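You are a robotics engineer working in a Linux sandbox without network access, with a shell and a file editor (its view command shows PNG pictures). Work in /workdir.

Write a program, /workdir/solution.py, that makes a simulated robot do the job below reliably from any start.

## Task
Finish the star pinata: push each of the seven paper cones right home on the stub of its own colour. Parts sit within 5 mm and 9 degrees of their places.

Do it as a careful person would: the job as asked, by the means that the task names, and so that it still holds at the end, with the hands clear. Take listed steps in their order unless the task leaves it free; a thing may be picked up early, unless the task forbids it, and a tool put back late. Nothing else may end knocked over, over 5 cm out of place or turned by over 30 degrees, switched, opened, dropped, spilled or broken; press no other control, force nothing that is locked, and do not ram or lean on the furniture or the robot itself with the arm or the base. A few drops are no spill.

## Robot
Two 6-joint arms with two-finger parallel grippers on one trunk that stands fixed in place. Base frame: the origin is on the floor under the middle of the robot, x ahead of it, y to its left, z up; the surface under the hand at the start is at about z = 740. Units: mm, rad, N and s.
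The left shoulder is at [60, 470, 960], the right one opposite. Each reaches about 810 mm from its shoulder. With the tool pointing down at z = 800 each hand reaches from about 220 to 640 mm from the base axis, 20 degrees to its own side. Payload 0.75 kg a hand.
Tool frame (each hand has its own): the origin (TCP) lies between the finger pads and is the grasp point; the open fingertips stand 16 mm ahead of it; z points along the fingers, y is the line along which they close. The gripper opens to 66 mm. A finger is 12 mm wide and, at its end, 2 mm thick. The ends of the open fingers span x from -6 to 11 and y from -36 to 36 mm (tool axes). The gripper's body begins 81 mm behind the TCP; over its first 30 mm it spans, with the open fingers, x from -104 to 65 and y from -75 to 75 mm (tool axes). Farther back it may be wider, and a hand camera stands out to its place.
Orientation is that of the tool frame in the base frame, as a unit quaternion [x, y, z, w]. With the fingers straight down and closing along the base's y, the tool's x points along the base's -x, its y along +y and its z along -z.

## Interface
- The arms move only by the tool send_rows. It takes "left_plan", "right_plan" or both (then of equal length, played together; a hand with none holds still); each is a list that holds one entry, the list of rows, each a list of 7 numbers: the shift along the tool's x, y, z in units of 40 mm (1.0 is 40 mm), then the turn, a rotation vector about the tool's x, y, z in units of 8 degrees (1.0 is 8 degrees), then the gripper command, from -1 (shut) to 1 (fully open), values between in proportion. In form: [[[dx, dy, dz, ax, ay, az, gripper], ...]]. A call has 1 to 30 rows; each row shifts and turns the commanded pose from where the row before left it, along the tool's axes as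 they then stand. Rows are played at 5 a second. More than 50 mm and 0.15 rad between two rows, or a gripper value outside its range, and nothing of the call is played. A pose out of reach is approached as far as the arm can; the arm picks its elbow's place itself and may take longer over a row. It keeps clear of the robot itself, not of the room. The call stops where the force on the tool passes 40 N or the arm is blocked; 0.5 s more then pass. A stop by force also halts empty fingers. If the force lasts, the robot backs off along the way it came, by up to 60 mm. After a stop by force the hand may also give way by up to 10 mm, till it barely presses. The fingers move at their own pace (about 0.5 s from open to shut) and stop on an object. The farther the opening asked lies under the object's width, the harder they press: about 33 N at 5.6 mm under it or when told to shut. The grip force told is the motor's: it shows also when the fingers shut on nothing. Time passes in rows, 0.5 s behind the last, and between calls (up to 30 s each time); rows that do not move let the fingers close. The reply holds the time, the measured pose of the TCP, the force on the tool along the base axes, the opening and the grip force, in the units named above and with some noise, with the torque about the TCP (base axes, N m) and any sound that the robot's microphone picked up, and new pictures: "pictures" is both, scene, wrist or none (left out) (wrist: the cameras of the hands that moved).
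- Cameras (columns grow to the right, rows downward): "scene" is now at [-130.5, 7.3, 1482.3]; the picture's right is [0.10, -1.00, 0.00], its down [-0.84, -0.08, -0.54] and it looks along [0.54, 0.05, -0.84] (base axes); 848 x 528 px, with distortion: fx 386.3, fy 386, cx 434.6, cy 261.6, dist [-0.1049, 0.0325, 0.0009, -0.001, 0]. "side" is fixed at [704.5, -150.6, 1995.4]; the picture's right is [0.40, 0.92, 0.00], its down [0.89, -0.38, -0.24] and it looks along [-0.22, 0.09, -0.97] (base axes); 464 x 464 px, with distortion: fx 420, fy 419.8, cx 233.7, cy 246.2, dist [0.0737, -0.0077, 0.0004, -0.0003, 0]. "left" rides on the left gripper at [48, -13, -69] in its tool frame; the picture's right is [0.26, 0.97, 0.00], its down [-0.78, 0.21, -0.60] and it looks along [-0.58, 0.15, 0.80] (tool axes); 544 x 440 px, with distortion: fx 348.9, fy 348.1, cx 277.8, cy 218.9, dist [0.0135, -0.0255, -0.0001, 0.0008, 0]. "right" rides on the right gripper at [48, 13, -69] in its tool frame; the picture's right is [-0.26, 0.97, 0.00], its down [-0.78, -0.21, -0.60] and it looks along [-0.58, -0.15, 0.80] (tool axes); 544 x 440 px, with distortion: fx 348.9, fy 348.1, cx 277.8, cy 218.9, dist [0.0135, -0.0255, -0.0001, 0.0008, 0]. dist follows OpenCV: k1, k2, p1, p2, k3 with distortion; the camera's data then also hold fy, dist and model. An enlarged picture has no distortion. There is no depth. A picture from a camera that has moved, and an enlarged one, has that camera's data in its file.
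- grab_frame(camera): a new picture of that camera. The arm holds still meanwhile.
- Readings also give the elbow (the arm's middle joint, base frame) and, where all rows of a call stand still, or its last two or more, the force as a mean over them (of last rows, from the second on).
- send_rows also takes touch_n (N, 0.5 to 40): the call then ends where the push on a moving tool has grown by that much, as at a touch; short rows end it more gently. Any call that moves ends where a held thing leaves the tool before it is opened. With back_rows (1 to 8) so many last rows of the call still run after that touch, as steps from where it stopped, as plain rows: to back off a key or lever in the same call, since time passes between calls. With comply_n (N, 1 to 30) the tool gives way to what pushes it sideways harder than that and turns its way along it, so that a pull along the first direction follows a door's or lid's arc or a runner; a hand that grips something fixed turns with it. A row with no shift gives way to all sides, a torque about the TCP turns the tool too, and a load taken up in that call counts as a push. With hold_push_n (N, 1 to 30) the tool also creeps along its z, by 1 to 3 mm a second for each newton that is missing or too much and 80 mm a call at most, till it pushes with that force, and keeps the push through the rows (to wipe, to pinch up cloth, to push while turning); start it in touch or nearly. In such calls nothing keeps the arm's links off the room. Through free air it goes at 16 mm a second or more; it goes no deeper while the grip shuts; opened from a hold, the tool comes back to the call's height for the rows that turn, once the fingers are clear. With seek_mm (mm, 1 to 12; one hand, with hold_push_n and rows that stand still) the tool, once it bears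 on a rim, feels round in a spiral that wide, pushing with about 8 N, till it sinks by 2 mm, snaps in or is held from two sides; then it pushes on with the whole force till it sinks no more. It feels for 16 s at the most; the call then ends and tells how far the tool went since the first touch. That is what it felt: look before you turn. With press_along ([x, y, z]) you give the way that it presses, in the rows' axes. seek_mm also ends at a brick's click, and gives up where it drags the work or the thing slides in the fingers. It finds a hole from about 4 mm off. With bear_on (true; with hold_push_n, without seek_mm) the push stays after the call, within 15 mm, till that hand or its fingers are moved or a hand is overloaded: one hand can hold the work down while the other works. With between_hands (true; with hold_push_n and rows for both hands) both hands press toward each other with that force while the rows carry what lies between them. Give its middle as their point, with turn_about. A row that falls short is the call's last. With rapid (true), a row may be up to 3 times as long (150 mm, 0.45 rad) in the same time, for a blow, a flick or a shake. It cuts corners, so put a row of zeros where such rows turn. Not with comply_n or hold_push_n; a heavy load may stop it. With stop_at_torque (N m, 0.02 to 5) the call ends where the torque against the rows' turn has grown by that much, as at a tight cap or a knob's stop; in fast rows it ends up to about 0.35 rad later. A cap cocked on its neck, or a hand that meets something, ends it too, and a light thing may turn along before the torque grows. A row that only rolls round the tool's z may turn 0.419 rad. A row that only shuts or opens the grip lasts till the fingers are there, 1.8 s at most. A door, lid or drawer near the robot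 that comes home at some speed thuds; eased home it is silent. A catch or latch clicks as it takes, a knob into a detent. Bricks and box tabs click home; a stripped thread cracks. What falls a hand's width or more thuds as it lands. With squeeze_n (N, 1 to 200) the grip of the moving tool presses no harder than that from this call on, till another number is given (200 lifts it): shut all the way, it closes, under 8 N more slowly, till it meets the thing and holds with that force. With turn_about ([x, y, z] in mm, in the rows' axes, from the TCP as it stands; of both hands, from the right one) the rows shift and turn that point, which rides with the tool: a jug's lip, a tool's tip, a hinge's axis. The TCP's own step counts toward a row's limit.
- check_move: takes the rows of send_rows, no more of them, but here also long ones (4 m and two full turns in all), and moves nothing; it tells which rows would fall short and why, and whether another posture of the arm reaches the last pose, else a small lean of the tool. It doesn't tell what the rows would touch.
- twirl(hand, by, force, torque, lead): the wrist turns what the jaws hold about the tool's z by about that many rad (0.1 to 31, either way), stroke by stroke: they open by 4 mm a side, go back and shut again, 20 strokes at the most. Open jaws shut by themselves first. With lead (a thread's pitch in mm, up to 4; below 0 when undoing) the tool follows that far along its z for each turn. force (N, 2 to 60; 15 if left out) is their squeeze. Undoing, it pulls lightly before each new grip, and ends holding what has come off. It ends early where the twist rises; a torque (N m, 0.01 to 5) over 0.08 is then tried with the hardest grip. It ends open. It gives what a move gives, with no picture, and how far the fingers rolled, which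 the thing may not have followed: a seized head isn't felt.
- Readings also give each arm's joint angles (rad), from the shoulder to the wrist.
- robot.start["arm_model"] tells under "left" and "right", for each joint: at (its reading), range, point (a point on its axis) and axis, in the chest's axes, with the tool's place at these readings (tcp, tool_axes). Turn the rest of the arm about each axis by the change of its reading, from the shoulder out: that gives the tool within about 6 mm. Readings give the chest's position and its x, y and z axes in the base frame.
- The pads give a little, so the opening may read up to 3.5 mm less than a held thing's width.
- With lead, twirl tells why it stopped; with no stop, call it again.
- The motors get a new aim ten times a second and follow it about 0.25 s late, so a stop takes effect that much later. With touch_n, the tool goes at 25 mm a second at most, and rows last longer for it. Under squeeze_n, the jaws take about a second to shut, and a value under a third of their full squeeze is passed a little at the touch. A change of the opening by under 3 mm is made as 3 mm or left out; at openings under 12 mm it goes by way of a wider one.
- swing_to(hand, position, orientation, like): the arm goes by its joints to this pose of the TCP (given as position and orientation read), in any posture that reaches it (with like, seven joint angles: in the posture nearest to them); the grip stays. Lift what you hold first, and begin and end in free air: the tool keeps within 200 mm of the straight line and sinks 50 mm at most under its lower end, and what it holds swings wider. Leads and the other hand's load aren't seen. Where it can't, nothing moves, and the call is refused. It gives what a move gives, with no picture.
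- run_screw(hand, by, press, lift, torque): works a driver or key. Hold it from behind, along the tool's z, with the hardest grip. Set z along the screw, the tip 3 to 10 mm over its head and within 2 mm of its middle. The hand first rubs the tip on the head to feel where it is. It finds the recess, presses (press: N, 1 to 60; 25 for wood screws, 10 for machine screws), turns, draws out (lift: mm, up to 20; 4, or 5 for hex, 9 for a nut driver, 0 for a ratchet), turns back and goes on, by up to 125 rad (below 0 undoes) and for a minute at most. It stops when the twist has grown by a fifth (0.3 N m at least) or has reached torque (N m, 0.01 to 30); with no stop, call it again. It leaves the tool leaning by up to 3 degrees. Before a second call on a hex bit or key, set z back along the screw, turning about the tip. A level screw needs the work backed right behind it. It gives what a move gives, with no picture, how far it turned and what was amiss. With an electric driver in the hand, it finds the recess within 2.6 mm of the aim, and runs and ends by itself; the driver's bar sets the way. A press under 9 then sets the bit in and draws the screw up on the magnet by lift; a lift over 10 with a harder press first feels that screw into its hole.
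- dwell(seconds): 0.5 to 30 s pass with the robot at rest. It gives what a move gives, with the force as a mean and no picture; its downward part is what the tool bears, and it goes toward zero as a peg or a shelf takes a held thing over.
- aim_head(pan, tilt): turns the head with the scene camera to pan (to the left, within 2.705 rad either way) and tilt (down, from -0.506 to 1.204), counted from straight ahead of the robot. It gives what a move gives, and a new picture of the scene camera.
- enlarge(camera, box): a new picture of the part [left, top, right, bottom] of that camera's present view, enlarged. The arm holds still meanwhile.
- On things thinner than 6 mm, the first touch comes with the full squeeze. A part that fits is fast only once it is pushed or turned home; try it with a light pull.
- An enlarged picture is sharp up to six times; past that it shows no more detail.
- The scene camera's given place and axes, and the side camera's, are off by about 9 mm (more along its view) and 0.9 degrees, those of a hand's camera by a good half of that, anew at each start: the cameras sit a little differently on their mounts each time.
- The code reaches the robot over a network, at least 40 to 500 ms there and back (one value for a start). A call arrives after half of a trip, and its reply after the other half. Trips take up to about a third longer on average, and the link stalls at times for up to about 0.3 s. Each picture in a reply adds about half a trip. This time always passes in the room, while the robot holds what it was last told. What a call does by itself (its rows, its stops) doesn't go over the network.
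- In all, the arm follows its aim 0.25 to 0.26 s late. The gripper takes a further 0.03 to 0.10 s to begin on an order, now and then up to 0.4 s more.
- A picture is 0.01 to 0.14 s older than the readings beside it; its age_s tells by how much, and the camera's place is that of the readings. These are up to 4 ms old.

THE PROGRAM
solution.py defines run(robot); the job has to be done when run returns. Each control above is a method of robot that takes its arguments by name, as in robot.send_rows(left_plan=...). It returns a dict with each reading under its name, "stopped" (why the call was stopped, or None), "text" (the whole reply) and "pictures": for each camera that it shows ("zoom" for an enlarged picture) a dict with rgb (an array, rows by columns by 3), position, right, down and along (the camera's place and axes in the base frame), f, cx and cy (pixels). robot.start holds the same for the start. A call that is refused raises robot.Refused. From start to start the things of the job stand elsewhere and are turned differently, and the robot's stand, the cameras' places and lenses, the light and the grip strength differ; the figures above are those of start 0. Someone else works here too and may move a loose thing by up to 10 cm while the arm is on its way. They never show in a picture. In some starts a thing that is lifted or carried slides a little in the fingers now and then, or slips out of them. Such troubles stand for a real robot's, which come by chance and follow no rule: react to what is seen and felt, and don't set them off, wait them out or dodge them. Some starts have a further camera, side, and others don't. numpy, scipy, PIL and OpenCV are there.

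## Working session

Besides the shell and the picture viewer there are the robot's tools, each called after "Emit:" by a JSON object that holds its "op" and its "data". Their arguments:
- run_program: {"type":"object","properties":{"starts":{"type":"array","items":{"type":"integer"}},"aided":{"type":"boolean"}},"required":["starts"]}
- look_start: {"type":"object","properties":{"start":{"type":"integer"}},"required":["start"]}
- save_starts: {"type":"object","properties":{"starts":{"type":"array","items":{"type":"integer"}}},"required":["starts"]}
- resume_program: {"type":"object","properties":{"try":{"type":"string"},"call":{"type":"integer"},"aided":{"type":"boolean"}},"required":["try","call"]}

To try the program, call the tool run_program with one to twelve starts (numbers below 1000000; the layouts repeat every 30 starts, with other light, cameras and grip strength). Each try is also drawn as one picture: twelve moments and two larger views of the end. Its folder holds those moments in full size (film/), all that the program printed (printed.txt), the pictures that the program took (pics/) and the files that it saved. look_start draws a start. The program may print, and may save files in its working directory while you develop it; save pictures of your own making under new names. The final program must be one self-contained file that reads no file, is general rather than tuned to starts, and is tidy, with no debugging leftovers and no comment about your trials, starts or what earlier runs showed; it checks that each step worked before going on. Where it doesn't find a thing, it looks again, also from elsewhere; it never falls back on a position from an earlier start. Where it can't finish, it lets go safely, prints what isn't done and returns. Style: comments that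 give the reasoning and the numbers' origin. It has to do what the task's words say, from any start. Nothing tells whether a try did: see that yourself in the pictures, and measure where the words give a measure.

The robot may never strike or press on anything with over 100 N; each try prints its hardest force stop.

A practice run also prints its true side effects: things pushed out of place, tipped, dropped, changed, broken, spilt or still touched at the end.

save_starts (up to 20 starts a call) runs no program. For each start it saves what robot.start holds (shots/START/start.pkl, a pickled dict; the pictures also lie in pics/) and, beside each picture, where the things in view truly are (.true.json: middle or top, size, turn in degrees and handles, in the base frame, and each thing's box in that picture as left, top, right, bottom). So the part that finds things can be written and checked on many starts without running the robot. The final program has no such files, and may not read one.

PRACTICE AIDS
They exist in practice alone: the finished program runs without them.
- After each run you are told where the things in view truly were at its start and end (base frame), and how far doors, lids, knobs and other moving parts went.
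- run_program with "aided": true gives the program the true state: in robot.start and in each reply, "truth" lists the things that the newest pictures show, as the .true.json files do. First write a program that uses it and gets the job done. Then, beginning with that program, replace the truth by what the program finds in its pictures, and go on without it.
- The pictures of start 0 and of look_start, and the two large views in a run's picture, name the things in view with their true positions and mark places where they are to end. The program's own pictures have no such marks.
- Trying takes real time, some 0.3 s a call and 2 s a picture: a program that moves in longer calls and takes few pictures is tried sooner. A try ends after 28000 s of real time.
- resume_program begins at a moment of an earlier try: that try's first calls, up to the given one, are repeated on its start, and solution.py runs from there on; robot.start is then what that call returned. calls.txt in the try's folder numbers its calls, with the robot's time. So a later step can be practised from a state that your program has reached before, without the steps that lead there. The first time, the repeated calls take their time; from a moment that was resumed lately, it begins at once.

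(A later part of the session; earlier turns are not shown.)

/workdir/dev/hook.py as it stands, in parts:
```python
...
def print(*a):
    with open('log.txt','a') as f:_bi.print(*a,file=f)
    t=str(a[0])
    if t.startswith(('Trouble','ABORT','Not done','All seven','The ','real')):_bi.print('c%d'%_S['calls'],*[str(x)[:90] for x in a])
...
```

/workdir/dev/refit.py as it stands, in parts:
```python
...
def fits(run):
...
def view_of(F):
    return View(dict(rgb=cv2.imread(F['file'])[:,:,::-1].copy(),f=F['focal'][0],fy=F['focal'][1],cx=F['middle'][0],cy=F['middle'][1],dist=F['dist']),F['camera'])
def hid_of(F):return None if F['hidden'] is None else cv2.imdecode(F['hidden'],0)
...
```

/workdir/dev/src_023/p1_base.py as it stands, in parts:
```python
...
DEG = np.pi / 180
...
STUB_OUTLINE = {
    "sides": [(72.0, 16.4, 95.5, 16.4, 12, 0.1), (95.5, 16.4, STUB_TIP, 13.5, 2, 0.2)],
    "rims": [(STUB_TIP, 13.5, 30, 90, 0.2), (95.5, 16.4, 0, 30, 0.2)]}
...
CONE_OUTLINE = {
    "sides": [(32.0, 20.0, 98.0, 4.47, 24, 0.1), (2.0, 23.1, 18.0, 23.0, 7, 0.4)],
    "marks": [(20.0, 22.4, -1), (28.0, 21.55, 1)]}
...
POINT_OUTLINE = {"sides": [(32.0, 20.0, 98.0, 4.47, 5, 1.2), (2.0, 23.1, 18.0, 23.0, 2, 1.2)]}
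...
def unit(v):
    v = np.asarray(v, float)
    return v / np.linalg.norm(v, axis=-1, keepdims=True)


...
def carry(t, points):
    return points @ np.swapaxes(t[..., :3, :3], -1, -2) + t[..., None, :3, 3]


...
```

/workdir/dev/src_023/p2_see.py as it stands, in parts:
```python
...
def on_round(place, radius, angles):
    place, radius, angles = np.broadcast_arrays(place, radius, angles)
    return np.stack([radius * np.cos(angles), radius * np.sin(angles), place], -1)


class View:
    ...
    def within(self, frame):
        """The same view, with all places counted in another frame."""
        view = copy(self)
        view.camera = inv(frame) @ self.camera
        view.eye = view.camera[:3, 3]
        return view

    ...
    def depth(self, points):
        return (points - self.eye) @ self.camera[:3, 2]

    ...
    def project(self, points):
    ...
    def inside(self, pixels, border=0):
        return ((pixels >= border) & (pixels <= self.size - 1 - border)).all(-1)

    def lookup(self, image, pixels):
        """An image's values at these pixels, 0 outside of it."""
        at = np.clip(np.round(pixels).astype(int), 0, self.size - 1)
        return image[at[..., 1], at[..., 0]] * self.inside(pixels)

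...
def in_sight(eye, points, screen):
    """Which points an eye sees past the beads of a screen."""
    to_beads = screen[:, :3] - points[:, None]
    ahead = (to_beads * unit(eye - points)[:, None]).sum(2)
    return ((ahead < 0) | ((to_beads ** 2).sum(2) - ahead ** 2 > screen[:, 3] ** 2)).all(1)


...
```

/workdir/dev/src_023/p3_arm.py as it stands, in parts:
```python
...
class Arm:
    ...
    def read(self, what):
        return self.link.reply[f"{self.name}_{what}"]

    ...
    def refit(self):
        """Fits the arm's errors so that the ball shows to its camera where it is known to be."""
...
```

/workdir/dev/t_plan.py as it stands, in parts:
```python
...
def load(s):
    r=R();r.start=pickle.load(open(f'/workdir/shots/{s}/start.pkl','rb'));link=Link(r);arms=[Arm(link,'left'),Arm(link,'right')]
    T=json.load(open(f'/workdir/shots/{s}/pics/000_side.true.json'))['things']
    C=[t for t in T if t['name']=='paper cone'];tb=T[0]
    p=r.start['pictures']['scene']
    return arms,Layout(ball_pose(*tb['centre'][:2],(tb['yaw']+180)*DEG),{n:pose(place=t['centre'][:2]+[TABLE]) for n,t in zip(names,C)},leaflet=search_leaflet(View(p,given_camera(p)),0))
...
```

```bash
cd /workdir && sed -n 301,560p src/p5_job.py; cat dev/hook.py dev/drop.py dev/ed.py
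```

```text
        colour, standing, grip = self.carried
        grip = inv(arm.held) if grip is None else grip
        plan = plan_leave(arm, self.layout, colour, grip, standing, spots)
        if plan is None:
            raise Trouble(f"there is no room to put down the {colour} cone")
        above = shifted(plan.frame, LIFT * UP) @ grip
        self.go(arm, nearest(arm.postures(above), plan.joints))
        self.see_held(arm, must=False)
        # However it sits in the fingers, the cone comes down until its lowest point is on the table.
        lowest = np.vstack(cone_solids(plan.frame @ grip @ arm.held))[:, 2].min()
        frame = shifted(plan.frame, max(TABLE - lowest, -2) * UP)
        arm.way_out = above
        arm.settle(shifted(frame, 12 * UP) @ grip, 3)
        arm.line([shifted(frame, -2 * UP) @ grip], 3)
        arm.way_out = drawn_back(frame, 1) @ grip
        arm.held = self.carried = None
        self.withdraw(arm)
        self.layout.loose[colour] = plan.frame

    def put_on(self, plan):
        """Brings the carried cone before its stub and slides it on. The plan's frame is the seat's."""
        arm, colour = plan.arm, self.carried.colour
        seat = inv(self.layout.ball) @ plan.frame

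        def hand_at(offset):
            return ball @ seat @ pose(place=offset) @ inv(arm.held)

        ball = self.look_ahead(arm, None, self.layout.ball, plan.joints)
        aside = plan_vantage(arm, self.layout, plan)
        self.go(arm, nearest(arm.postures(hand_at(aside)), plan.joints))
        looks = 0
        for offset, doubt in ((aside, 6), (STAND_OFF * UP, 3), ((OVERLAP + 11) * UP, 2)):
            arm.settle(hand_at(offset), 3, 8)
            closer = self.see_ball(arm, self.see_held(arm), ball, doubt if looks else 6)
            if closer is not None:
                ball, looks = closer, looks + 1
            arm.way_out = hand_at(STAND_OFF * UP)
        if not looks:
            raise Trouble(f"the {colour} stub is not before the cone")
        arm.steady(hand_at((OVERLAP + 3) * UP), ball @ seat)
        self.push_home(arm, ball, seat)

    def work_along(self, arm, ball, seat, way):
        """Works the carried cone onto its stub (way -1) or off it (1), as far as it will go.

        There is 1 mm of play; a cone that is farther off binds, and is worked loose by circling.
        The ball slides at 7 N and the arm yields by 1.3 mm for each newton, so no push is aimed
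        more than 6 mm ahead of the cone. Gives the ball's pose and the gap at the cone's mouth.
        """
        line, trim, best, stalls = None, np.zeros(2), -way * np.inf, 0
        while True:
            closer = self.see_ball(arm, self.see_held(arm, True, False), ball, 1.5)
            ball = ball if closer is None else closer
            cone = inv(ball @ seat) @ arm.hand @ arm.held
            log("push", arm, self.carried.colour, cone, trim)
            gap, tilt = cone[2, 3], cone[0, 2]
            best, stalls = (gap, 0) if way * (gap - best) > 1 else (best, stalls + 1)
            if way > 0:
                done = gap > OVERLAP + 3
            else:
                askew = angle_between(cone[:3, 2], UP) > 10 * DEG or np.linalg.norm(cone[:2, 3]) > 7
                done = askew or stalls and gap < 2.5 or gap < (-3 if closer is None else 0.6)
            if done or stalls > 3:
                return ball, gap
            # Under load the arm bends in ways that its readings miss, and the ball seems to move.
            # So the line is taken from the pictures only while the cone is still free.
            free = gap > OVERLAP - 3 and not stalls
            if line is None or free:
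                line = ball @ seat
            if free:
                lag = twist(arm.hand, arm.frames(arm.goal)[2])[:3] @ line[:3, :2]
                trim += 0.5 * (lag - trim)
            else:
                # A cone that rubs on the stub pivots in the fingers, toward the side the hand is off.
                trim[0] = np.clip(trim[0] - 20 * (tilt - np.clip(tilt, -DEG, DEG)), -5, 5)
            # The stub's and the cone's chamfers meet over the first 10 mm, where it binds easily.
            lead = 4 if gap > OVERLAP - 10 else 6 if way > 0 else min(6, gap + 4.5)
            depth = (inv(line) @ arm.hand @ arm.held)[2, 3] + way * lead
            arm.way_out = line @ along(STAND_OFF) @ inv(arm.held)
            arm.worm(line @ pose(place=[*trim, depth]) @ inv(arm.held), line, 1.5 + 0.7 * stalls)

    def push_home(self, arm, ball, seat):
        """Pushes the carried cone along its stub until it rests on the rosette, and lets go.

        A cone that sticks early is taken off again. Gives the gap at its mouth.
        """
        colour = self.carried.colour
        ball, gap = self.work_along(arm, ball, seat, -1)
        if gap > STAYS_ON:
            ball, gap = self.work_along(arm, ball, seat, 1)
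        if gap > OVERLAP - 8:
            raise Trouble(f"the {colour} cone does not go on its stub")
        arm.way_out = drawn_back(arm.hand @ arm.held, 1) @ inv(arm.held)
        arm.held = self.carried = None
        self.layout.seated[colour] = along(SEAT + max(gap, 0))
        self.withdraw(arm)
        return gap

    def push_again(self, plan, colour):
        rest, seat = self.layout.seated[colour], inv(self.layout.ball) @ plan.frame
        frame = self.grasp(plan, colour)
        if self.push_home(plan.arm, frame @ along(SEAT - rest[2, 3]) @ inv(seat), seat) < 2.5:
            self.confirmed.add(colour)

    def move_ball(self, plan, path):
        """Takes the ball by a stub, and slides and turns it along a path."""
        arm = plan.arm
        frame = self.reach(plan, None)
        gap = arm.grip(0, squeeze_n=BALL_SQUEEZE)
        if not 24 < gap < 38:
            raise Trouble(f"the fingers have closed to {gap} mm, not on the stub")
        hands = frame @ inv(plan.frame) @ path @ inv(path[0]) @ plan.frame @ plan.grip
        slide, rest = np.split(shifted(hands, BALL_EASE * UP), [SLIDE_STEPS + 1])
        try:
            if distance(slide[0], slide[-1]) > 1:
                # The soft arm has to be led ahead of the ball, and is then eased back to it.
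                arm.line(slide, 6)
                log("carry", arm)
                way = unit((slide[-1] - slide[0])[:3, 3])
                lag = np.clip((slide[-1] - arm.hand)[:3, 3] @ way, 0, 30)
                arm.line([shifted(slide[-1], lag * way), slide[-1]], 4)
                log("carry", arm)
            arm.line([slide[-1], *rest, hands[-1]], 6)
            log("carry", arm)
        finally:
            reached = int(np.argmin(np.linalg.norm(twist(hands, arm.hand) * [1, 1, 1, 100, 100, 100], axis=1)))
            self.layout.ball = path[reached]
            arm.way_out = drawn_back(arm.hand @ inv(plan.grip), 1) @ plan.grip
        self.withdraw(arm)

    # -- Deciding ------------------------------------------------------------------------------

    def deliver(self, arm):
        """Puts on the carried cone or, if that cannot be done as it is held, puts it down."""
        colour, _, grip = self.carried
        self.tries += 1
        if self.tries <= 3 and (grip is CONE_GRIP or grip is LYING_GRIPS[0]):
            slid = twist(inv(grip), arm.held)
            plan = plan_put(arm, self.layout, colour, inv(arm.held))
            if plan.mark > 0 and np.linalg.norm(slid[:3]) < 10 and np.linalg.norm(slid[3:]) < 15 * DEG:
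                self.put_on(plan)
                self.ball_placed = False
                self.vary(0)
                return
        self.put_down(arm, self.spots)

    def vary(self, whim):
        for arm in self.arms:
            arm.whim = min(whim, 8)

    def missing(self):
        present = [*self.layout.loose, *self.layout.seated, *(self.carried[:1] if self.carried else ())]
        return [colour for colour in ORDER if colour not in present]

    def step(self):
        """Does the next thing. Tells whether there was any."""
        for arm in self.arms:
            if arm.held is not None:
                self.deliver(arm)
                return True
        self.search(self.missing())
        if not self.layout.pending():
            return False
        for arm in self.arms:
            if len(arm.sightings) < 2:
                self.calibrate(arm)
                return True
        arms, layout = self.arms, self.layout
        if self.bring_ball():
            return True
        colour, plan = next_cone(arms, layout)
        if TOP not in layout.seated and (plan is None or not self.ball_placed and (plan.mark < GOOD or not layout.seated)):
            if self.aim_ball(False):
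                return True
        if plan is not None:
            log("plan", colour, plan)
            if colour in layout.seated:
                self.push_again(plan, colour)
            else:
                self.take(plan, colour)
                self.deliver(plan.arm)
            return True
        colour, plan, spots = plan_shift(arms, layout, self.spots, self.shifted)
        if plan is not None:
            log("plan", "shift " + colour, plan)
            self.take(plan, colour)
            self.shifted.append(colour)
            self.put_down(plan.arm, spots)
            return True
        if TOP not in layout.seated and self.aim_ball(True):
            return True
        # With no way on, the head may have misjudged how a cone rests.
        return self.search(list(layout.loose))

    def aim_ball(self, thorough):
        """Chooses a better pose for the ball and sets out for it. Tells whether there was one."""
        self.target, self.strokes = plan_ball(self.arms, self.layout, self.spots, thorough), 0
        return self.bring_ball()

    def bring_ball(self):
        """Moves the ball toward its target. Tells whether there was a move to make."""
        arms, layout, target = self.arms, self.layout, self.target
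        stroke = None
        if target is not None and self.strokes < 8 and not ball_there(layout.ball, target):
            near = self.strokes and distance(layout.ball, target) < 40 and abs(turn_to(layout.ball, target)) < 15 * DEG
            if not near or worth(arms, layout, True) < worth(arms, layout.copy(target), True) - 8:
                stroke = plan_stroke(arms, layout, self.spots, target)
        if stroke is None:
            self.target = None
            return False
        log("stroke", self.target, *stroke)
        self.strokes += 1
        self.ball_placed = True
        self.confirmed.clear()
        self.move_ball(*stroke)
        return True

    def prepare(self):
        """Parks the arms, finds how the hands' cameras are mounted, and turns the head to the table."""
        self.park()
        for arm in self.arms:
            pictures = [self.link.robot.start["pictures"][arm.name], self.link.picture(arm.name)]
            arm.mount = shifted(arm.mount, search_camera_shift(pictures, arm.mount))
        self.link.call("aim_head", pan=-0.05, tilt=0.78)
        self.prepared = True

    def give_up(self):
        """Puts down a carried cone. Tells whether there was one."""
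        holding = [arm for arm in self.arms if arm.held is not None]
        for arm in holding:
            self.put_down(arm, self.spots)
        return bool(holding)


Carried = namedtuple("Carried", "colour standing grip")


def run(robot):
    job = Job(robot)
    # The last few rounds serve only to empty the hands and to get them clear.
    for steps_left in range(STEPS, -4, -1):
        try:
            if not job.prepared:
                job.prepare()
            job.survey()
            if not (job.step() if steps_left > 0 else job.give_up()):
                job.park()
                break
        except Trouble as trouble:
            print(f"Trouble: {trouble}.")
            job.vary(job.arms[0].whim + 2)
    undone = [colour for colour in ORDER if colour not in job.layout.seated or colour in job.layout.pending()]
    print(f"Not done: the {', '.join(undone)} cone(s)." if undone else "All seven cones are home.")

# ---------------- dev hooks (not in final) ----------------
import time as _time, builtins as _bi
def print(*a):
    with open('log.txt','a') as f:_bi.print(*a,file=f)
    t=str(a[0])
    if t.startswith(('Trouble','ABORT','Not done','All seven','The ','real')):_bi.print('c%d'%_S['calls'],*[str(x)[:90] for x in a])
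np.set_printoptions(precision=1,suppress=True,linewidth=220)
NAMES='pink yellow green orange blue purple red'.split()
_S={'n':0,'job':None,'calls':0}
def truth(link,name):
    return [t for t in link.reply.get('truth') or [] if t['name']==name]
def draw(view,name,bodies,hid=None):
    im=np.ascontiguousarray(view.rgb[:,:,::-1]).astype(np.uint8)
    if hid is not None:
        cs,_=cv2.findContours(hid,cv2.RETR_LIST,cv2.CHAIN_APPROX_SIMPLE);cv2.drawContours(im,cs,-1,(90,90,90),1)
    for shape,body,hidden in bodies:
        P,N,o,f,n=match_outline(view,shape,body,4,hidden)
        for u,ok in zip(view.project(P),f):
            cv2.circle(im,tuple(int(x) for x in np.round(u)),1,(255,255,255) if ok else (255,255,0),-1)
    cv2.imwrite(f"v{_S['calls']:03d}_{name}.jpg",im)
def true_ball(link):
    t=truth(link,'pinata ball')
    return ball_pose(*t[0]['centre'][:2],(t[0]['yaw']+180)*DEG) if t else None
def rel_truth(link,name):
    Bt=true_ball(link)
    if Bt is None:return ''
    o=[(carry(inv(Bt@stub_frame(name)),np.array([t['centre']]))[0]-[0,0,60.5+SEAT],t['tilt']) for t in truth(link,'paper cone')]
    return 'true %s %s'%min(o,key=lambda x:np.linalg.norm(x[0])) if o else ''
def log(what,*a):
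    job=_S['job'];link=job.link;t=f"c{_S['calls']} t{link.reply['time']:.0f} {what}"
    def d(g,s):
        x=twist(g,s);return f'{x[:3]} {x[3:]/DEG}'
    if what=='see_ball':
        arm,view,guess,ball,share,hid=a;print(t,f'{share:.2f}',d(guess,ball));draw(view,'ball',[(ball_shape(job.layout.seated,True),ball,hid)],hid)
    elif what=='see_cone':
        arm,view,guess,cone,share,c=a;print(t,c,f'{share:.2f}',d(guess,cone));draw(view,c,[(cone_shape(c),cone,None)])
    elif what=='see_held':
        arm,view,cone,share,c=a;g=job.carried.grip
        print(t,c,f'{share:.2f}',d(pose(),(CONE_GRIP if g is None else g)@cone),'gap',arm.read('finger_gap'));draw(view,'held',[(cone_shape(c),arm.hand@cone,None)])
    elif what=='push':
        arm,c,cone,trim=a;print(t,c,cone[:3,3],cone[:2,2]/DEG,'lag',twist(arm.hand,arm.frames(arm.goal)[2])[:3]@(arm.hand@arm.held)[:3,:3],'trim',trim,rel_truth(link,c))
    elif what=='carry':
        arm,=a;x=twist(arm.hand,arm.frames(arm.goal)[2]);tb=None
        if 'truth' in link.reply:link.picture(arm.name);tb=truth(link,'pinata ball')
        print(t,'lag',x[:3],x[3:]/DEG,'F',arm.read('wrist_force'),arm.read('finger_gap'),(tb[0]['centre'],tb[0]['yaw'],tb[0]['tilt']) if tb else '')
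    elif what=='plan':
        c,p=a;print(t,c,p.arm.name,f'{p.mark:.0f}',p.joints/DEG)
    elif what=='stroke':
        tg,p,path=a;print(t,p.arm.name,'to',tg[:2,3],round(yaw_of(tg)/DEG),len(path),p.joints/DEG)
    else:print(t,*a)
_init=Job.__init__
def init(self,robot):
    _S.update(job=self,calls=0);_init(self,robot)
Job.__init__=init
_call=Link.call
def call(self,*a,**k):
    r=_call(self,*a,**k);_S['calls']+=1
    for l in r['text'].split('\n'):
        if 'heard' in l:print('c%d'%_S['calls'],l)
    with open('texts.txt','a') as f:f.write('c%d %s %s\n'%(_S['calls'],a,r['text'].replace('\n',' | ')))
    return r
Link.call=call
_survey=Job.survey
def survey(self):
    _survey(self);L=self.layout
    print(f"c{_S['calls']} t{self.link.reply['time']:.0f} SURVEY ball",L.ball[:2,3],round(yaw_of(L.ball)/DEG,1),'loose',' '.join(f"{c[:2]}{'' if upright(p) else 'L%d'%(np.arctan2(p[1,2],p[0,2])/DEG)}({p[0,3]:.0f},{p[1,3]:.0f})" for c,p in L.loose.items()),
      'seated',' '.join(f"{c[:2]}{p[:3,3]-[0,0,SEAT]}{p[:2,2]/DEG}" for c,p in L.seated.items()),'missing',self.missing(),'leaf',None if L.leaflet is None else L.leaflet[0][:2,3].round())
    if 'truth' in self.link.reply:
        self.link.picture('scene');B=true_ball(self.link)
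        if B is not None:print('    true ball',B[:2,3],round(yaw_of(B)/DEG),' '.join(f'{c[:2]} {rel_truth(self.link,c)[5:]}' for c in L.seated))
Job.survey=survey
_refit=Arm.refit
def refit(self):
    _refit(self)
    if len(self.sightings) in (3,6,9):print('      errors',self.name,len(self.sightings),self.errors[:6]/DEG,self.errors[6:9],self.errors[9:]/DEG)
Arm.refit=refit
import pickle as _pk
_fit=fit_outline
_S['fits']=[]
def fit_outline(view,shape,guess,doubt,search,hidden=None,start=None,sheen=False):
    out=_fit(view,shape,guess,doubt,search,hidden,start,sheen)
    import sys
    _S['fits'].append(dict(call=_S['calls'],who=sys._getframe(1).f_code.co_name,camera=view.camera,focal=view.focal,middle=view.middle,dist=view.dist,size=view.size,
        shape=[(f,c,'cone' if o is CONE_OUTLINE else 'mouth' if o is MOUTH_OUTLINE else 'stub' if o is STUB_OUTLINE else 'point' if o is POINT_OUTLINE else 'ros',sc.astype(np.float32)) for f,c,o,sc in shape],guess=guess,doubt=doubt,search=search,
        hidden=None if hidden is None else cv2.imencode('.png',hidden)[1],ball=None,sheen=sheen,start=start,out=out,key=float(view.rgb[::7,::7].sum(dtype=np.float64))))
    return out
_run=run
class _Abort(Exception):pass
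_tinit=Trouble.__init__
def _ti(self,*a):
    _tinit(self,*a);_S['troubles']=_S.get('troubles',0)+1
    if _S['troubles']>MAXT:raise _Abort(a)
Trouble.__init__=_ti
MAXT=7
def run(robot):
    _S.update(troubles=0,fits=[]);t0=_time.time()
    try:_run(robot)
    except _Abort as e:print('ABORT',e)
    finally:
        _pk.dump(_S['fits'],open('fits.pkl','wb'));_pk.dump(_S.get('paths'),open('paths.pkl','wb'));print('real',round(_time.time()-t0),'calls',_S['calls'])
_follow=Arm.follow
def follow(self,corners):
    g,c0,al=self.goal,_S['calls'],self.aligned
    try:_follow(self,corners)
    except Trouble:
        print('FOLLOW',self.name,'c',c0,_S['calls'],'aligned',al,'from',g/DEG,'via',*[c/DEG for c in corners],'now',self.joints/DEG);raise
Arm.follow=follow
_play=Arm.play
def play(self,path,**k):
    with open('texts.txt','a') as f:f.write('PLAY %s n%d bias %s from %s to %s\n'%(self.name,len(path),self.bias/DEG,self.goal/DEG,path[-1]/DEG))
    if len(path)>8:_S.setdefault('paths',[]).append((_S['calls'],self.name,self.goal,self.bias,self.aim,np.array(path)))
    _play(self,path,**k)
Arm.play=play
_pv=plan_vantage
def plan_vantage(*a):
    o=_pv(*a);print('vantage',o);return o

# dev only: lets a cone fall now and then, to practise the recovery
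MAXT=14
_follow2=Arm.follow
_take=Job.take
def take(self,plan,colour):
    _S['takes']=_S.get('takes',0)+1
    if _S['takes']==1:_S['rng']=np.random.default_rng(int(abs(self.layout.ball[0,3])*100));_S['when']=set(_S['rng'].choice(np.arange(1,8),2,replace=False))
    _take(self,plan,colour)
    _S['drop']=_S['rng'].integers(1,3) if _S['takes'] in _S['when'] else 0
Job.take=take
def follow(self,corners):
    if self.held is not None and _S.get('drop'):
        _S['drop']-=1
        if not _S['drop']:
            path=[s for a,b in zip([self.goal,*corners],corners) for s in eased_steps(a,b)]
            n=int(len(path)*_S['rng'].uniform(0,1)**2)
            if n:self.play(path[:n])
            print('The cone is dropped at',(self.hand@self.held)[:3,3].round())
            self.grip(OPEN);self.grip(0);self.resume()
            raise Trouble('dropped')
    _follow2(self,corners)
Arm.follow=follow
def sub(f,a,b):
    f='/workdir/src/'+f;s=open(f).read();assert s.count(a)==1,(f,s.count(a),a);open(f,'w').write(s.replace(a,b))
def cut(f,a,z,b):
    "replace from a up to (not including) z"
    f='/workdir/src/'+f;s=open(f).read();assert s.count(a)==1,(f,s.count(a),a);i=s.index(a);j=s.index(z,i+1) if z else len(s);open(f,'w').write(s[:i]+b+s[j:])
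P1,P2,P3,P4,P5='p1_base.py','p2_see.py','p3_arm.py','p4_plan.py','p5_job.py'
```

```bash
cd /workdir && ls runs | tail -12; grep -n "SURVEY\|Trouble\|plan \|dropped" runs/024_start37/log.txt | cut -c1-330; ls runs/024_start37/pics | grep -i "zoom.png" | tr '\n' ' '
```

```text
023_start22
023_start23
023_start24
023_start25
024_start27
024_start28
024_start29
024_start31
024_start32
024_start33
024_start34
024_start37
2:c16 t12 SURVEY ball [387.6   1.2] 65.2 loose ye(388,309) gr(364,-208) or(529,-390) pi(505,-526) pu(515,342) bl(310,211) re(469,238) seated  missing [] leaf [ 821. -500.]
9:c33 t35 SURVEY ball [387.7   1.1] 65.3 loose ye(388,309) gr(364,-208) or(529,-390) pi(505,-526) pu(515,342) bl(310,211) re(469,238) seated  missing [] leaf [ 821. -500.]
16:c50 t58 SURVEY ball [387.7   1.1] 65.3 loose ye(389,309) gr(364,-208) or(529,-390) pi(505,-526) pu(514,342) bl(310,211) re(469,238) seated  missing [] leaf [ 821. -500.]
25:c78 t111 SURVEY ball [395.5  10. ] -27.8 loose ye(388,309) gr(364,-208) or(529,-390) pi(505,-526) pu(514,342) bl(310,211) re(469,238) seated  missing [] leaf [ 821. -500.]
27:c79 t111 plan yellow left 29 [  2.9  21.3 145.7  74.  -41.8 -19. ]
32:The cone is dropped at [ 544.  223. 1023.]
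34:Trouble: dropped.
37:c107 t161 SURVEY ball [395.5  10. ] -27.8 loose ye(530,228) gr(364,-208) or(529,-390) pi(505,-526) pu(514,342) bl(310,211) re(469,238) seated  missing [] leaf [ 821. -500.]
39:c108 t161 plan green right 23 [  11.7   40.8   96.5   47.2   73.7 -140.1]
84:c167 t270 SURVEY ball [395.8  10.1] -27.5 loose ye(531,228) or(529,-390) pi(505,-526) pu(514,342) bl(310,211) re(469,238) seated gr[0.3 0.1 0.8][2.2 0.7] missing [] leaf [ 821. -500.]
86:c168 t270 plan orange right 22 [ 20.6  24.8 133.7  54.5 -30.8 -22.1]
149:c241 t413 SURVEY ball [395.8   9.6] -27.8 loose ye(530,228) pi(505,-526) pu(514,342) bl(310,211) re(469,238) seated gr[0.3 0.1 1.1][2.9 1.1] missing ['orange'] leaf [ 821. -500.]
151:c248 t426 plan pink right 24 [-22.9  22.4 139.7 -40.4 -33.1  17.8]
197:c307 t542 SURVEY ball [395.6   9.5] -27.7 loose ye(531,228) pu(514,342) bl(310,211) re(469,238) seated gr[0.2 0.1 1.2][3.3 1. ] pi[ 0.7 -0.5  3.5][-2.7  1.3] missing ['orange'] leaf [ 821. -500.]
199:c320 t572 plan purple left 23 [ -0.1  26.6 130.5  60.6 -31.6 -29.7]
241:c373 t675 SURVEY ball [396.6   8.9] -28.7 loose ye(531,228) bl(310,211) re(469,238) seated gr[-0.1  0.5  2. ][5.  0.6] pi[ 0.4 -0.7  3.2][0.2 1. ] pu[ 0.3 -0.2  0.6][ 1.2 -0.9] missing ['orange'] leaf [ 821. -500.]
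243:c377 t684 plan orange right 16 [ 32.5  55.6  57.4 -38.1  75.4 -70.6]
245:Trouble: the orange cone is not where it was.
247:c386 t696 SURVEY ball [396.7   8.9] -28.7 loose ye(531,228) bl(310,211) re(469,238) seated gr[-0.1  0.5  2. ][5.  0.6] pi[ 0.4 -0.7  3.3][0.2 1.1] pu[ 0.3 -0.2  0.6][ 1.1 -0.9] missing ['orange'] leaf [ 821. -500.]
249:c393 t710 plan blue left 24 [-15.9  21.2 146.2  74.8 -42.3 -18.4]
254:The cone is dropped at [490. 216. 980.]
256:Trouble: dropped.
259:c416 t758 SURVEY ball [396.7   8.9] -28.7 loose yeL58(548,257) re(469,238) seated gr[-0.1  0.5  2. ][5.  0.6] pi[ 0.4 -0.7  3.3][0.2 1.1] pu[ 0.3 -0.2  0.6][ 1.2 -0.9] missing ['orange', 'blue'] leaf [ 821. -500.]
261:c417 t758 plan yellow left 7 [ -5.   67.6  33.9 -37.5  98.4 -63.9]
266:Trouble: the cone cannot be made out in the fingers.
268:c437 t792 SURVEY ball [396.7   8.9] -28.7 loose re(469,238) seated gr[-0.1  0.5  2. ][5.  0.6] pi[ 0.5 -0.7  3.2][0.3 1. ] pu[ 0.3 -0.2  0.6][ 1.2 -0.9] missing ['orange', 'blue'] leaf [ 821. -500.]
272:c454 t829 SURVEY ball [396.7   8.9] -28.7 loose yeL126(610,283) re(469,238) seated gr[-0.1  0.5  2. ][5.  0.6] pi[ 0.4 -0.7  3.3][0.2 1. ] pu[ 0.3 -0.2  0.6][ 1.1 -0.9] missing ['orange', 'blue'] leaf [ 821. -500.]
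274:c455 t829 plan yellow left 18 [ -4.5  36.6  96.7 -64.1  34.7 -82.1]
322:c510 t942 SURVEY ball [396.    9.4] -29.2 loose re(469,238) seated ye[0.2 0.4 1.9][-1.3 -0.8] gr[-0.2  0.7  2.1][5.  0.5] pi[ 0.3 -0.8  3.1][0.8 1.2] pu[ 0.3 -0.2  0.9][ 2.2 -0.6] missing ['orange', 'blue'] leaf [ 821. -500.]
324:c511 t942 plan red left 26 [-15.6  25.9 132.3  52.2 -30.6 -25.7]
367:c560 t1045 SURVEY ball [395.9   9.8] -29.2 loose  seated ye[-0.1  0.9  2.1][ 1.7 -0.9] gr[-0.1  0.6  1.9][4.8 1. ] pi[ 0.3 -0.8  3.2][0.8 1.3] pu[ 0.2 -0.2  1.8][ 4.1 -0.8] re[0.8 0.  2.9][-1.7 -1.1] missing ['orange', 'blue'] leaf [ 821. -500.]
010_zoom.png 011_zoom.png 012_zoom.png 013_zoom.png 014_zoom.png 015_zoom.png 016_zoom.png 017_zoom.png 030_zoom.png 031_zoom.png 032_zoom.png 033_zoom.png 034_zoom.png 035_zoom.png 036_zoom.png 037_zoom.png 050_zoom.png 051_zoom.png 052_zoom.png 053_zoom.png 054_zoom.png 055_zoom.png 056_zoom.png 057_zoom.png 084_zoom.png 085_zoom.png 086_zoom.png 087_zoom.png 088_zoom.png 089_zoom.png 090_zoom.png 091_zoom.png 118_zoom.png 119_zoom.png 120_zoom.png 121_zoom.png 122_zoom.png 123_zoom.png 124_zoom.png 125_zoom.png 187_zoom.png 188_zoom.png 189_zoom.png 190_zoom.png 191_zoom.png 192_zoom.png 193_zoom.png 269_zoom.png 270_zoom.png 271_zoom.png 272_zoom.png 273_zoom.png 274_zoom.png 341_zoom.png 342_zoom.png 343_zoom.png 344_zoom.png 345_zoom.png 411_zoom.png 412_zoom.png 413_zoom.png 414_zoom.png 424_zoom.png 425_zoom.png 426_zoom.png 427_zoom.png 456_zoom.png 457_zoom.png 458_zoom.png 478_zoom.png 479_zoom.png 493_zoom.png 494_zoom.png 495_zoom.png 496_zoom.png 553_zoom.png 554_zoom.png 605_zoom.png 
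```

```bash
cd /workdir && cat runs/024_start37/pics/269_zoom.json | head -c 900; python3 -c "
import cv2,numpy as np
a=cv2.imread('runs/024_start37/pics/269_zoom.png');print(a.shape)
"
```

```text
{"position": [-116.4, -4.6, 1500.5], "right": [-0.0509, -0.9987, 0.0], "down": [-0.7019, 0.0358, -0.7114], "along": [0.7105, -0.0362, -0.7028], "f": 1238.3, "cx": 494.2, "cy": 124.5, "age_s": 0.042}(527, 848, 3)
```

View /workdir/runs/024_start37/pics/269_zoom.png

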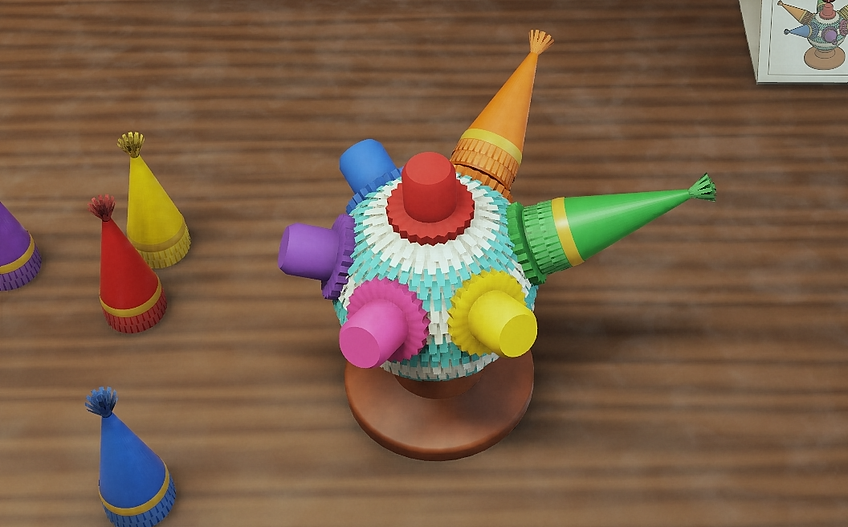

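```bash
cd /workdir && python3 -c "
import cv2,numpy as np
a=cv2.imread('runs/024_start37/pics/269_zoom.png')
h=cv2.cvtColor(a.astype(np.float32)/255,cv2.COLOR_BGR2HSV)
for t in np.linspace(0,1,6):
  u=np.array([500,120])*(1-t)+np.array([530,60])*t
  print([tuple(np.round(h[int(u[1]),int(u[0]+d)],2)) for d in (-8,0,8)])
print('table',h[100,600],h[50,400],h[20,470],h[90,570])
"; ls dev; ls shots | head -40; ls shots/0 shots/0/pics
```

```text
[(np.float32(35.16), np.float32(0.72), np.float32(0.85)), (np.float32(35.1), np.float32(0.68), np.float32(0.85)), (np.float32(34.45), np.float32(0.72), np.float32(0.84))]
[(np.float32(34.55), np.float32(0.76), np.float32(0.85)), (np.float32(34.51), np.float32(0.71), np.float32(0.85)), (np.float32(33.73), np.float32(0.72), np.float32(0.84))]
[(np.float32(35.09), np.float32(0.78), np.float32(0.85)), (np.float32(34.56), np.float32(0.73), np.float32(0.84)), (np.float32(33.75), np.float32(0.75), np.float32(0.83))]
[(np.float32(34.67), np.float32(0.84), np.float32(0.84)), (np.float32(35.25), np.float32(0.74), np.float32(0.85)), (np.float32(34.6), np.float32(0.77), np.float32(0.83))]
[(np.float32(33.48), np.float32(0.88), np.float32(0.81)), (np.float32(35.85), np.float32(0.77), np.float32(0.84)), (np.float32(31.58), np.float32(0.74), np.float32(0.8))]
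[(np.float32(26.67), np.float32(0.65), np.float32(0.49)), (np.float32(35.58), np.float32(0.8), np.float32(0.85)), (np.float32(25.95), np.float32(0.61), np.float32(0.48))]
table [23.41462     0.39805815  0.40392157] [26.399986    0.48543674  0.40392157] [25.333313    0.52941155  0.33333334] [25.263145    0.45967728  0.4862745 ]
an3.py
an4.py
an5.py
build.sh
cal1.py
cal2.py
cal3.py
col.py
cross.py
drop.py
e1.py
e2.py
e3.py
ed.py
ev.py
evh.py
fing.py
hook.py
lib0.py
mont.py
per0.py
plat.py
pushes.py
pushstat.py
refit.py
src_023
t_plan.py
t_plan2.py
t_plan3.py
t_see.py
x1.py
x2.py
x3.py
x4.py
x5.py
x6.py
0
1
10
11
12
13
14
15
16
17
18
19
2
20
21
22
23
24
25
26
27
28
29
3
4
5
6
7
8
9
shots/0:
pics
start.pkl

shots/0/pics:
000_left.json
000_left.png
000_left.true.json
000_right.json
000_right.png
000_right.true.json
000_scene.json
000_scene.png
000_scene.true.json
000_side.json
000_side.png
000_side.true.json
```

```bash
cd /workdir && cat dev/ev.py | head -60; echo ------; cat dev/col.py | head -50; ls runs | sed 's/_.*//' | uniq -c | tr '\n' ' '; nproc; free -g | head -2; df -h /workdir | tail -1
```

```text
# evaluate find_edges variants on stored fits
import os;os.environ['OMP_NUM_THREADS']='1'
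exec(open('/workdir/dev/refit.py').read())
cv2.setNumThreads(1)
from multiprocessing import Pool
def kind(F):
    if len(F['shape'])>3:return 'ball'+('S' if F['who']=='survey_ball' else 'H')
    if F['who']=='see_cone':return 'cone'
    if F['doubt'][1]==1.5:return 'held'
    if F['doubt'][2]==12 and F['doubt'][0]==1:return 'seat'
    return 'find'
def load(runs):
    A=[]
    for r in runs:
        seen={}
        for F in fits(r):
            F['run']=r;F['kind']=k=kind(F);key=(F['call'],k,F['shape'][0][1])
            if k in('cone','held') and len(F['shape'])==1 and k=='cone':F['shape']=cone_shape(F['shape'][0][1])
            if key not in seen or F['out'][1]>seen[key]['out'][1] or k.startswith('ball'):seen[key]=F
        A+=[F for F in seen.values() if F['out'][1]>.3]
    return A
def one(n):
    F=A[n];rng=np.random.default_rng(n);v=view_of(F);hid=hid_of(F)
    fit=lambda g,s,st=None:fit_outline(v,F['shape'],g,F['doubt'],s,hid,F['ball'],st)
    body,share=fit(F['guess'],F['search'],F['start'])
    search=max(F['search'],6);ball=F['ball']
    P,N,o,f,nz=match_outline(v,F['shape'],body,3,hid,body if isinstance(ball,str) else ball)
    rms=np.median(np.abs(o[f])/nz[f]) if f.any() else 9
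    # convergence from a start that is off
    d=unit(np.cross(body[:3,3]-v.eye,rng.normal(size=3)))
    b2,s2=fit(F['guess'],search,shifted(body,.6*search*d))
    # false: the thing is not there
    g=shifted(body,rng.uniform(50,90)*d);b3,s3=fit(g,search)
    if distance(b3,body)<20:s3=0
    return share,rms,distance(b2,body),s3,distance(body,F["out"][0]),body,b3
def ev(name):
    with Pool(2) as p:R=p.map(one,range(len(A)),chunksize=4)
    M=np.array([r[:5] for r in R]);print(name)
    for k in ('cone','held','seat','find','ballH','ballS'):
        m=M[[F['kind']==k for F in A]]
        if len(m):print(f"  {k:5s} n{len(m):3d} share min {m[:,0].min():.2f} p10 {np.percentile(m[:,0],10):.2f} med {np.median(m[:,0]):.2f} | res {m[:,1].mean():.2f} | conv>1mm {(m[:,2]>1).sum()} >3mm {(m[:,2]>3).sum()} | false max {np.sort(m[:,3])[-3:].round(2).tolist()} | moved p50 {np.median(m[:,4]):.1f} max {m[:,4].max():.1f}")
    return R
------
import pickle,json,numpy as np,cv2,sys
sys.path.insert(0,'/workdir/dev');from lib0 import *
names='pink yellow green orange blue purple red'.split()
out={n:[] for n in names+['table']}
for s in range(30):
    d=pickle.load(open(f'/workdir/shots/{s}/start.pkl','rb'))
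    T=[t for t in json.load(open(f'/workdir/shots/{s}/pics/000_side.true.json'))['things'] if t['name']=='paper cone']
    if len(T)!=7: continue
    for cam,p in d['pictures'].items():
        hsv=cv2.cvtColor(p['rgb'].astype(np.float32)/255,cv2.COLOR_RGB2HSV)
        for t in json.load(open(f'/workdir/shots/{s}/pics/000_{cam}.true.json'))['things']:
            if t['name']!='paper cone' or 'box' not in t:continue
            n=names[[x['centre'] for x in T].index(t['centre'])]
            l,tp,r,b=t['box']
            if min(r-l,b-tp)<14: continue
            a=hsv[tp:b,l:r].reshape(-1,3); a=a[a[:,2]>0.2]
            if len(a)<100: continue
            ref={'pink':335,'yellow':50,'green':120,'orange':25,'blue':217,'purple':280,'red':358}[n]
            dh=(a[:,0]-ref+180)%360-180
            o=a[np.abs((a[:,0]-22))<8]
            k=np.abs(dh)<(12 if n in('red','yellow','orange') else 25)
            if n=='orange': k&=a[:,1]>np.percentile(a[:,1],72)
            if k.sum()>40: out[n].append([ref+np.median(dh[k]),np.median(a[k,1]),np.median(a[k,2])])
            if n in('green','blue','purple') and len(o)>30: out['table'].append(np.median(o,0))
for n,v in out.items(): print(n,len(v),np.percentile(v,[0,5,50,95,100],axis=0).T.round(2).tolist())
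      1 002       1 004       1 005       1 006       2 007       1 008       1 009       1 010       1 011       1 012       1 013       1 014       1 015       1 016       2 017       1 018       6 019       3 020      12 021       8 022      12 023       8 024 2
               total        used        free      shared  buff/cache   available
Mem:               3           0           3           0           0           3
/dev/vda        252G  7.8G   74G  10% /
```

```bash
cd /workdir && cat dev/refit.py; ls -la runs/02[1-4]_*/fits.pkl | awk '{print $5,$9}' | tr '\n' ' '
```

```text
import sys,pickle,json,glob
exec(open('/workdir/src/p1_base.py').read()+open('/workdir/src/p2_see.py').read())
np.set_printoptions(precision=1,suppress=True,linewidth=200)
def loadpic(f):
    p=json.load(open(f.replace('.png','.json')));p['rgb']=cv2.imread(f)[:,:,::-1].copy();return p
def draw(view,shape,body,hidden=None,ball=None,text=''):
    im=np.ascontiguousarray(view.rgb[:,:,::-1]).astype(np.uint8)
    P,N,o,f,n=match_outline(view,shape,body,4,hidden)
    for u,ok,oo,nn in zip(view.project(P),f,o,n):
        cv2.circle(im,tuple(int(x) for x in np.round(u)),1,(255,255,255) if ok and abs(oo)<2.5*nn else (255,255,0),-1)
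    cv2.putText(im,text,(3,im.shape[0]-8),0,.6,(0,255,0),2)
    return im
OUT={'cone':CONE_OUTLINE,'mouth':MOUTH_OUTLINE,'stub':STUB_OUTLINE,'ros':ROSETTE_OUTLINE,'point':POINT_OUTLINE}
def fits(run):
    pics={}
    for f in glob.glob(f'/workdir/runs/{run}/pics/*.png'):
        pics[float(cv2.imread(f)[:,:,::-1][::7,::7].sum(dtype=np.float64))]=f
    out=[]
    for F in pickle.load(open(f'/workdir/runs/{run}/fits.pkl','rb')):
        if F['key'] not in pics:continue
        F['file']=pics[F['key']];F['shape']=[(p[0],p[1],OUT[p[2]],p[3] if len(p)>3 else np.zeros((0,4))) for p in F['shape']];out.append(F)
    return out
def view_of(F):
    return View(dict(rgb=cv2.imread(F['file'])[:,:,::-1].copy(),f=F['focal'][0],fy=F['focal'][1],cx=F['middle'][0],cy=F['middle'][1],dist=F['dist']),F['camera'])
def hid_of(F):return None if F['hidden'] is None else cv2.imdecode(F['hidden'],0)
def redo(F,**k):
    G={**F,**k};return fit_outline(view_of(G),G['shape'],G['guess'],G['doubt'],G['search'],hid_of(G),G['start'])
def sheet(ims,cols,w=480,out='/tmp/m.jpg'):
    ims=[cv2.resize(i,(w,int(i.shape[0]*w/i.shape[1])),interpolation=cv2.INTER_AREA) for i in ims];h=max(i.shape[0] for i in ims)
    ims=[np.pad(i,((0,h-i.shape[0]),(0,0),(0,0))) for i in ims]
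    while len(ims)%cols:ims.append(ims[0]*0)
    cv2.imwrite(out,np.vstack([np.hstack(ims[i:i+cols]) for i in range(0,len(ims),cols)]))
639369 runs/021_start0/fits.pkl 1633251 runs/021_start1/fits.pkl 1001154 runs/021_start10/fits.pkl 1355082 runs/021_start14/fits.pkl 2347885 runs/021_start17/fits.pkl 1779444 runs/021_start21/fits.pkl 1908205 runs/021_start26/fits.pkl 2052287 runs/021_start4/fits.pkl 2162041 runs/021_start5/fits.pkl 1969270 runs/021_start6/fits.pkl 1535633 runs/021_start8/fits.pkl 1840935 runs/021_start9/fits.pkl 6253953 runs/022_start0/fits.pkl 5796888 runs/022_start10/fits.pkl 4759453 runs/022_start14/fits.pkl 7991066 runs/022_start17/fits.pkl 5021974 runs/022_start21/fits.pkl 4198582 runs/022_start5/fits.pkl 3720807 runs/022_start6/fits.pkl 5388808 runs/022_start9/fits.pkl 4905710 runs/023_start11/fits.pkl 5030629 runs/023_start12/fits.pkl 4901630 runs/023_start13/fits.pkl 5367280 runs/023_start15/fits.pkl 6091390 runs/023_start16/fits.pkl 5634128 runs/023_start18/fits.pkl 5066712 runs/023_start19/fits.pkl 5086184 runs/023_start20/fits.pkl 5043879 runs/023_start22/fits.pkl 5332910 runs/023_start23/fits.pkl 4836441 runs/023_start24/fits.pkl 4567253 runs/023_start25/fits.pkl 5593421 runs/024_start27/fits.pkl 4533459 runs/024_start28/fits.pkl 5545391 runs/024_start29/fits.pkl 5701863 runs/024_start31/fits.pkl 5265508 runs/024_start32/fits.pkl 5332814 runs/024_start33/fits.pkl 3532545 runs/024_start34/fits.pkl 4038109 runs/024_start37/fits.pkl 
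```

```bash
cd /workdir && cat > dev/hues.py <<'EOF'
import os;os.environ['OMP_NUM_THREADS']='1'
exec(open('/workdir/dev/refit.py').read())
cv2.setNumThreads(1)
from multiprocessing import Pool
def one(run):
    cache=f'/tmp/fits_{run}.pkl'
    if os.path.exists(cache):Fs=pickle.load(open(cache,'rb'))
    else:
        Fs=fits(run);pickle.dump(Fs,open(cache,'wb'))
    out=[];seen=set()
    for F in Fs:
        if F['out'][1]<.6:continue
        ball=len(F['shape'])>3;key=(F['file'],ball,F['shape'][0][1])
        if key in seen:continue
        seen.add(key);v=view_of(F);body=F['out'][0];hid=hid_of(F)
        cam=F['file'].split('_')[-1][:-4];cam='scene' if cam=='zoom' else cam
        for fr,c,o,sc in F['shape']:
            if o is CONE_OUTLINE or o is POINT_OUTLINE:prof=[(s,20-(s-32)*.2353) for s in np.arange(36,92,6)]
            elif o is STUB_OUTLINE:prof=[(s,16.4) for s in (76,82,88,93)]
            else:continue
            own=v.within(body@fr);ang=np.arange(0,360,15)*DEG
            P=np.vstack([on_round(s,r,ang) for s,r in prof]);N=unit(P*[1,1,0])
            k=((N*unit(own.eye-P)).sum(1)>.45)&in_sight(v.within(body).eye,carry(fr,P),sc)&(own.depth(P)>20)
            px=own.project(P[k]);k=own.inside(px,2)
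            if hid is not None:k&=own.lookup(hid,px)==0
            if k.sum()<8:continue
            px=np.round(px[k]).astype(int);out.append((run,cam,c,'stub' if o is STUB_OUTLINE else 'cone',F['file'],v.rgb[px[:,1],px[:,0]].astype(np.uint8)))
        if F['who']=='survey_ball':
            a=np.arange(0,360,5)*DEG;px=v.project(np.c_[body[0,3]+100*np.cos(a)+0,body[1,3]+220*np.sin(a),np.full(len(a),740)]);px=np.round(px[v.inside(px,2)]).astype(int)
            out.append((run,cam,'table','table',F['file'],v.rgb[px[:,1],px[:,0]].astype(np.uint8)))
    return out
if __name__=='__main__':
    runs=sorted(r.split('/')[-2] for r in glob.glob('/workdir/runs/02[1-4]_*/fits.pkl'))
    with Pool(2) as p:R=sum(p.map(one,runs,chunksize=1),[])
    pickle.dump(R,open('/tmp/hues.pkl','wb'));print(len(R))
EOF
time python3 dev/hues.py
```

```text
19928
real	2m59.436s
user	5m9.436s
sys	0m12.379s
```

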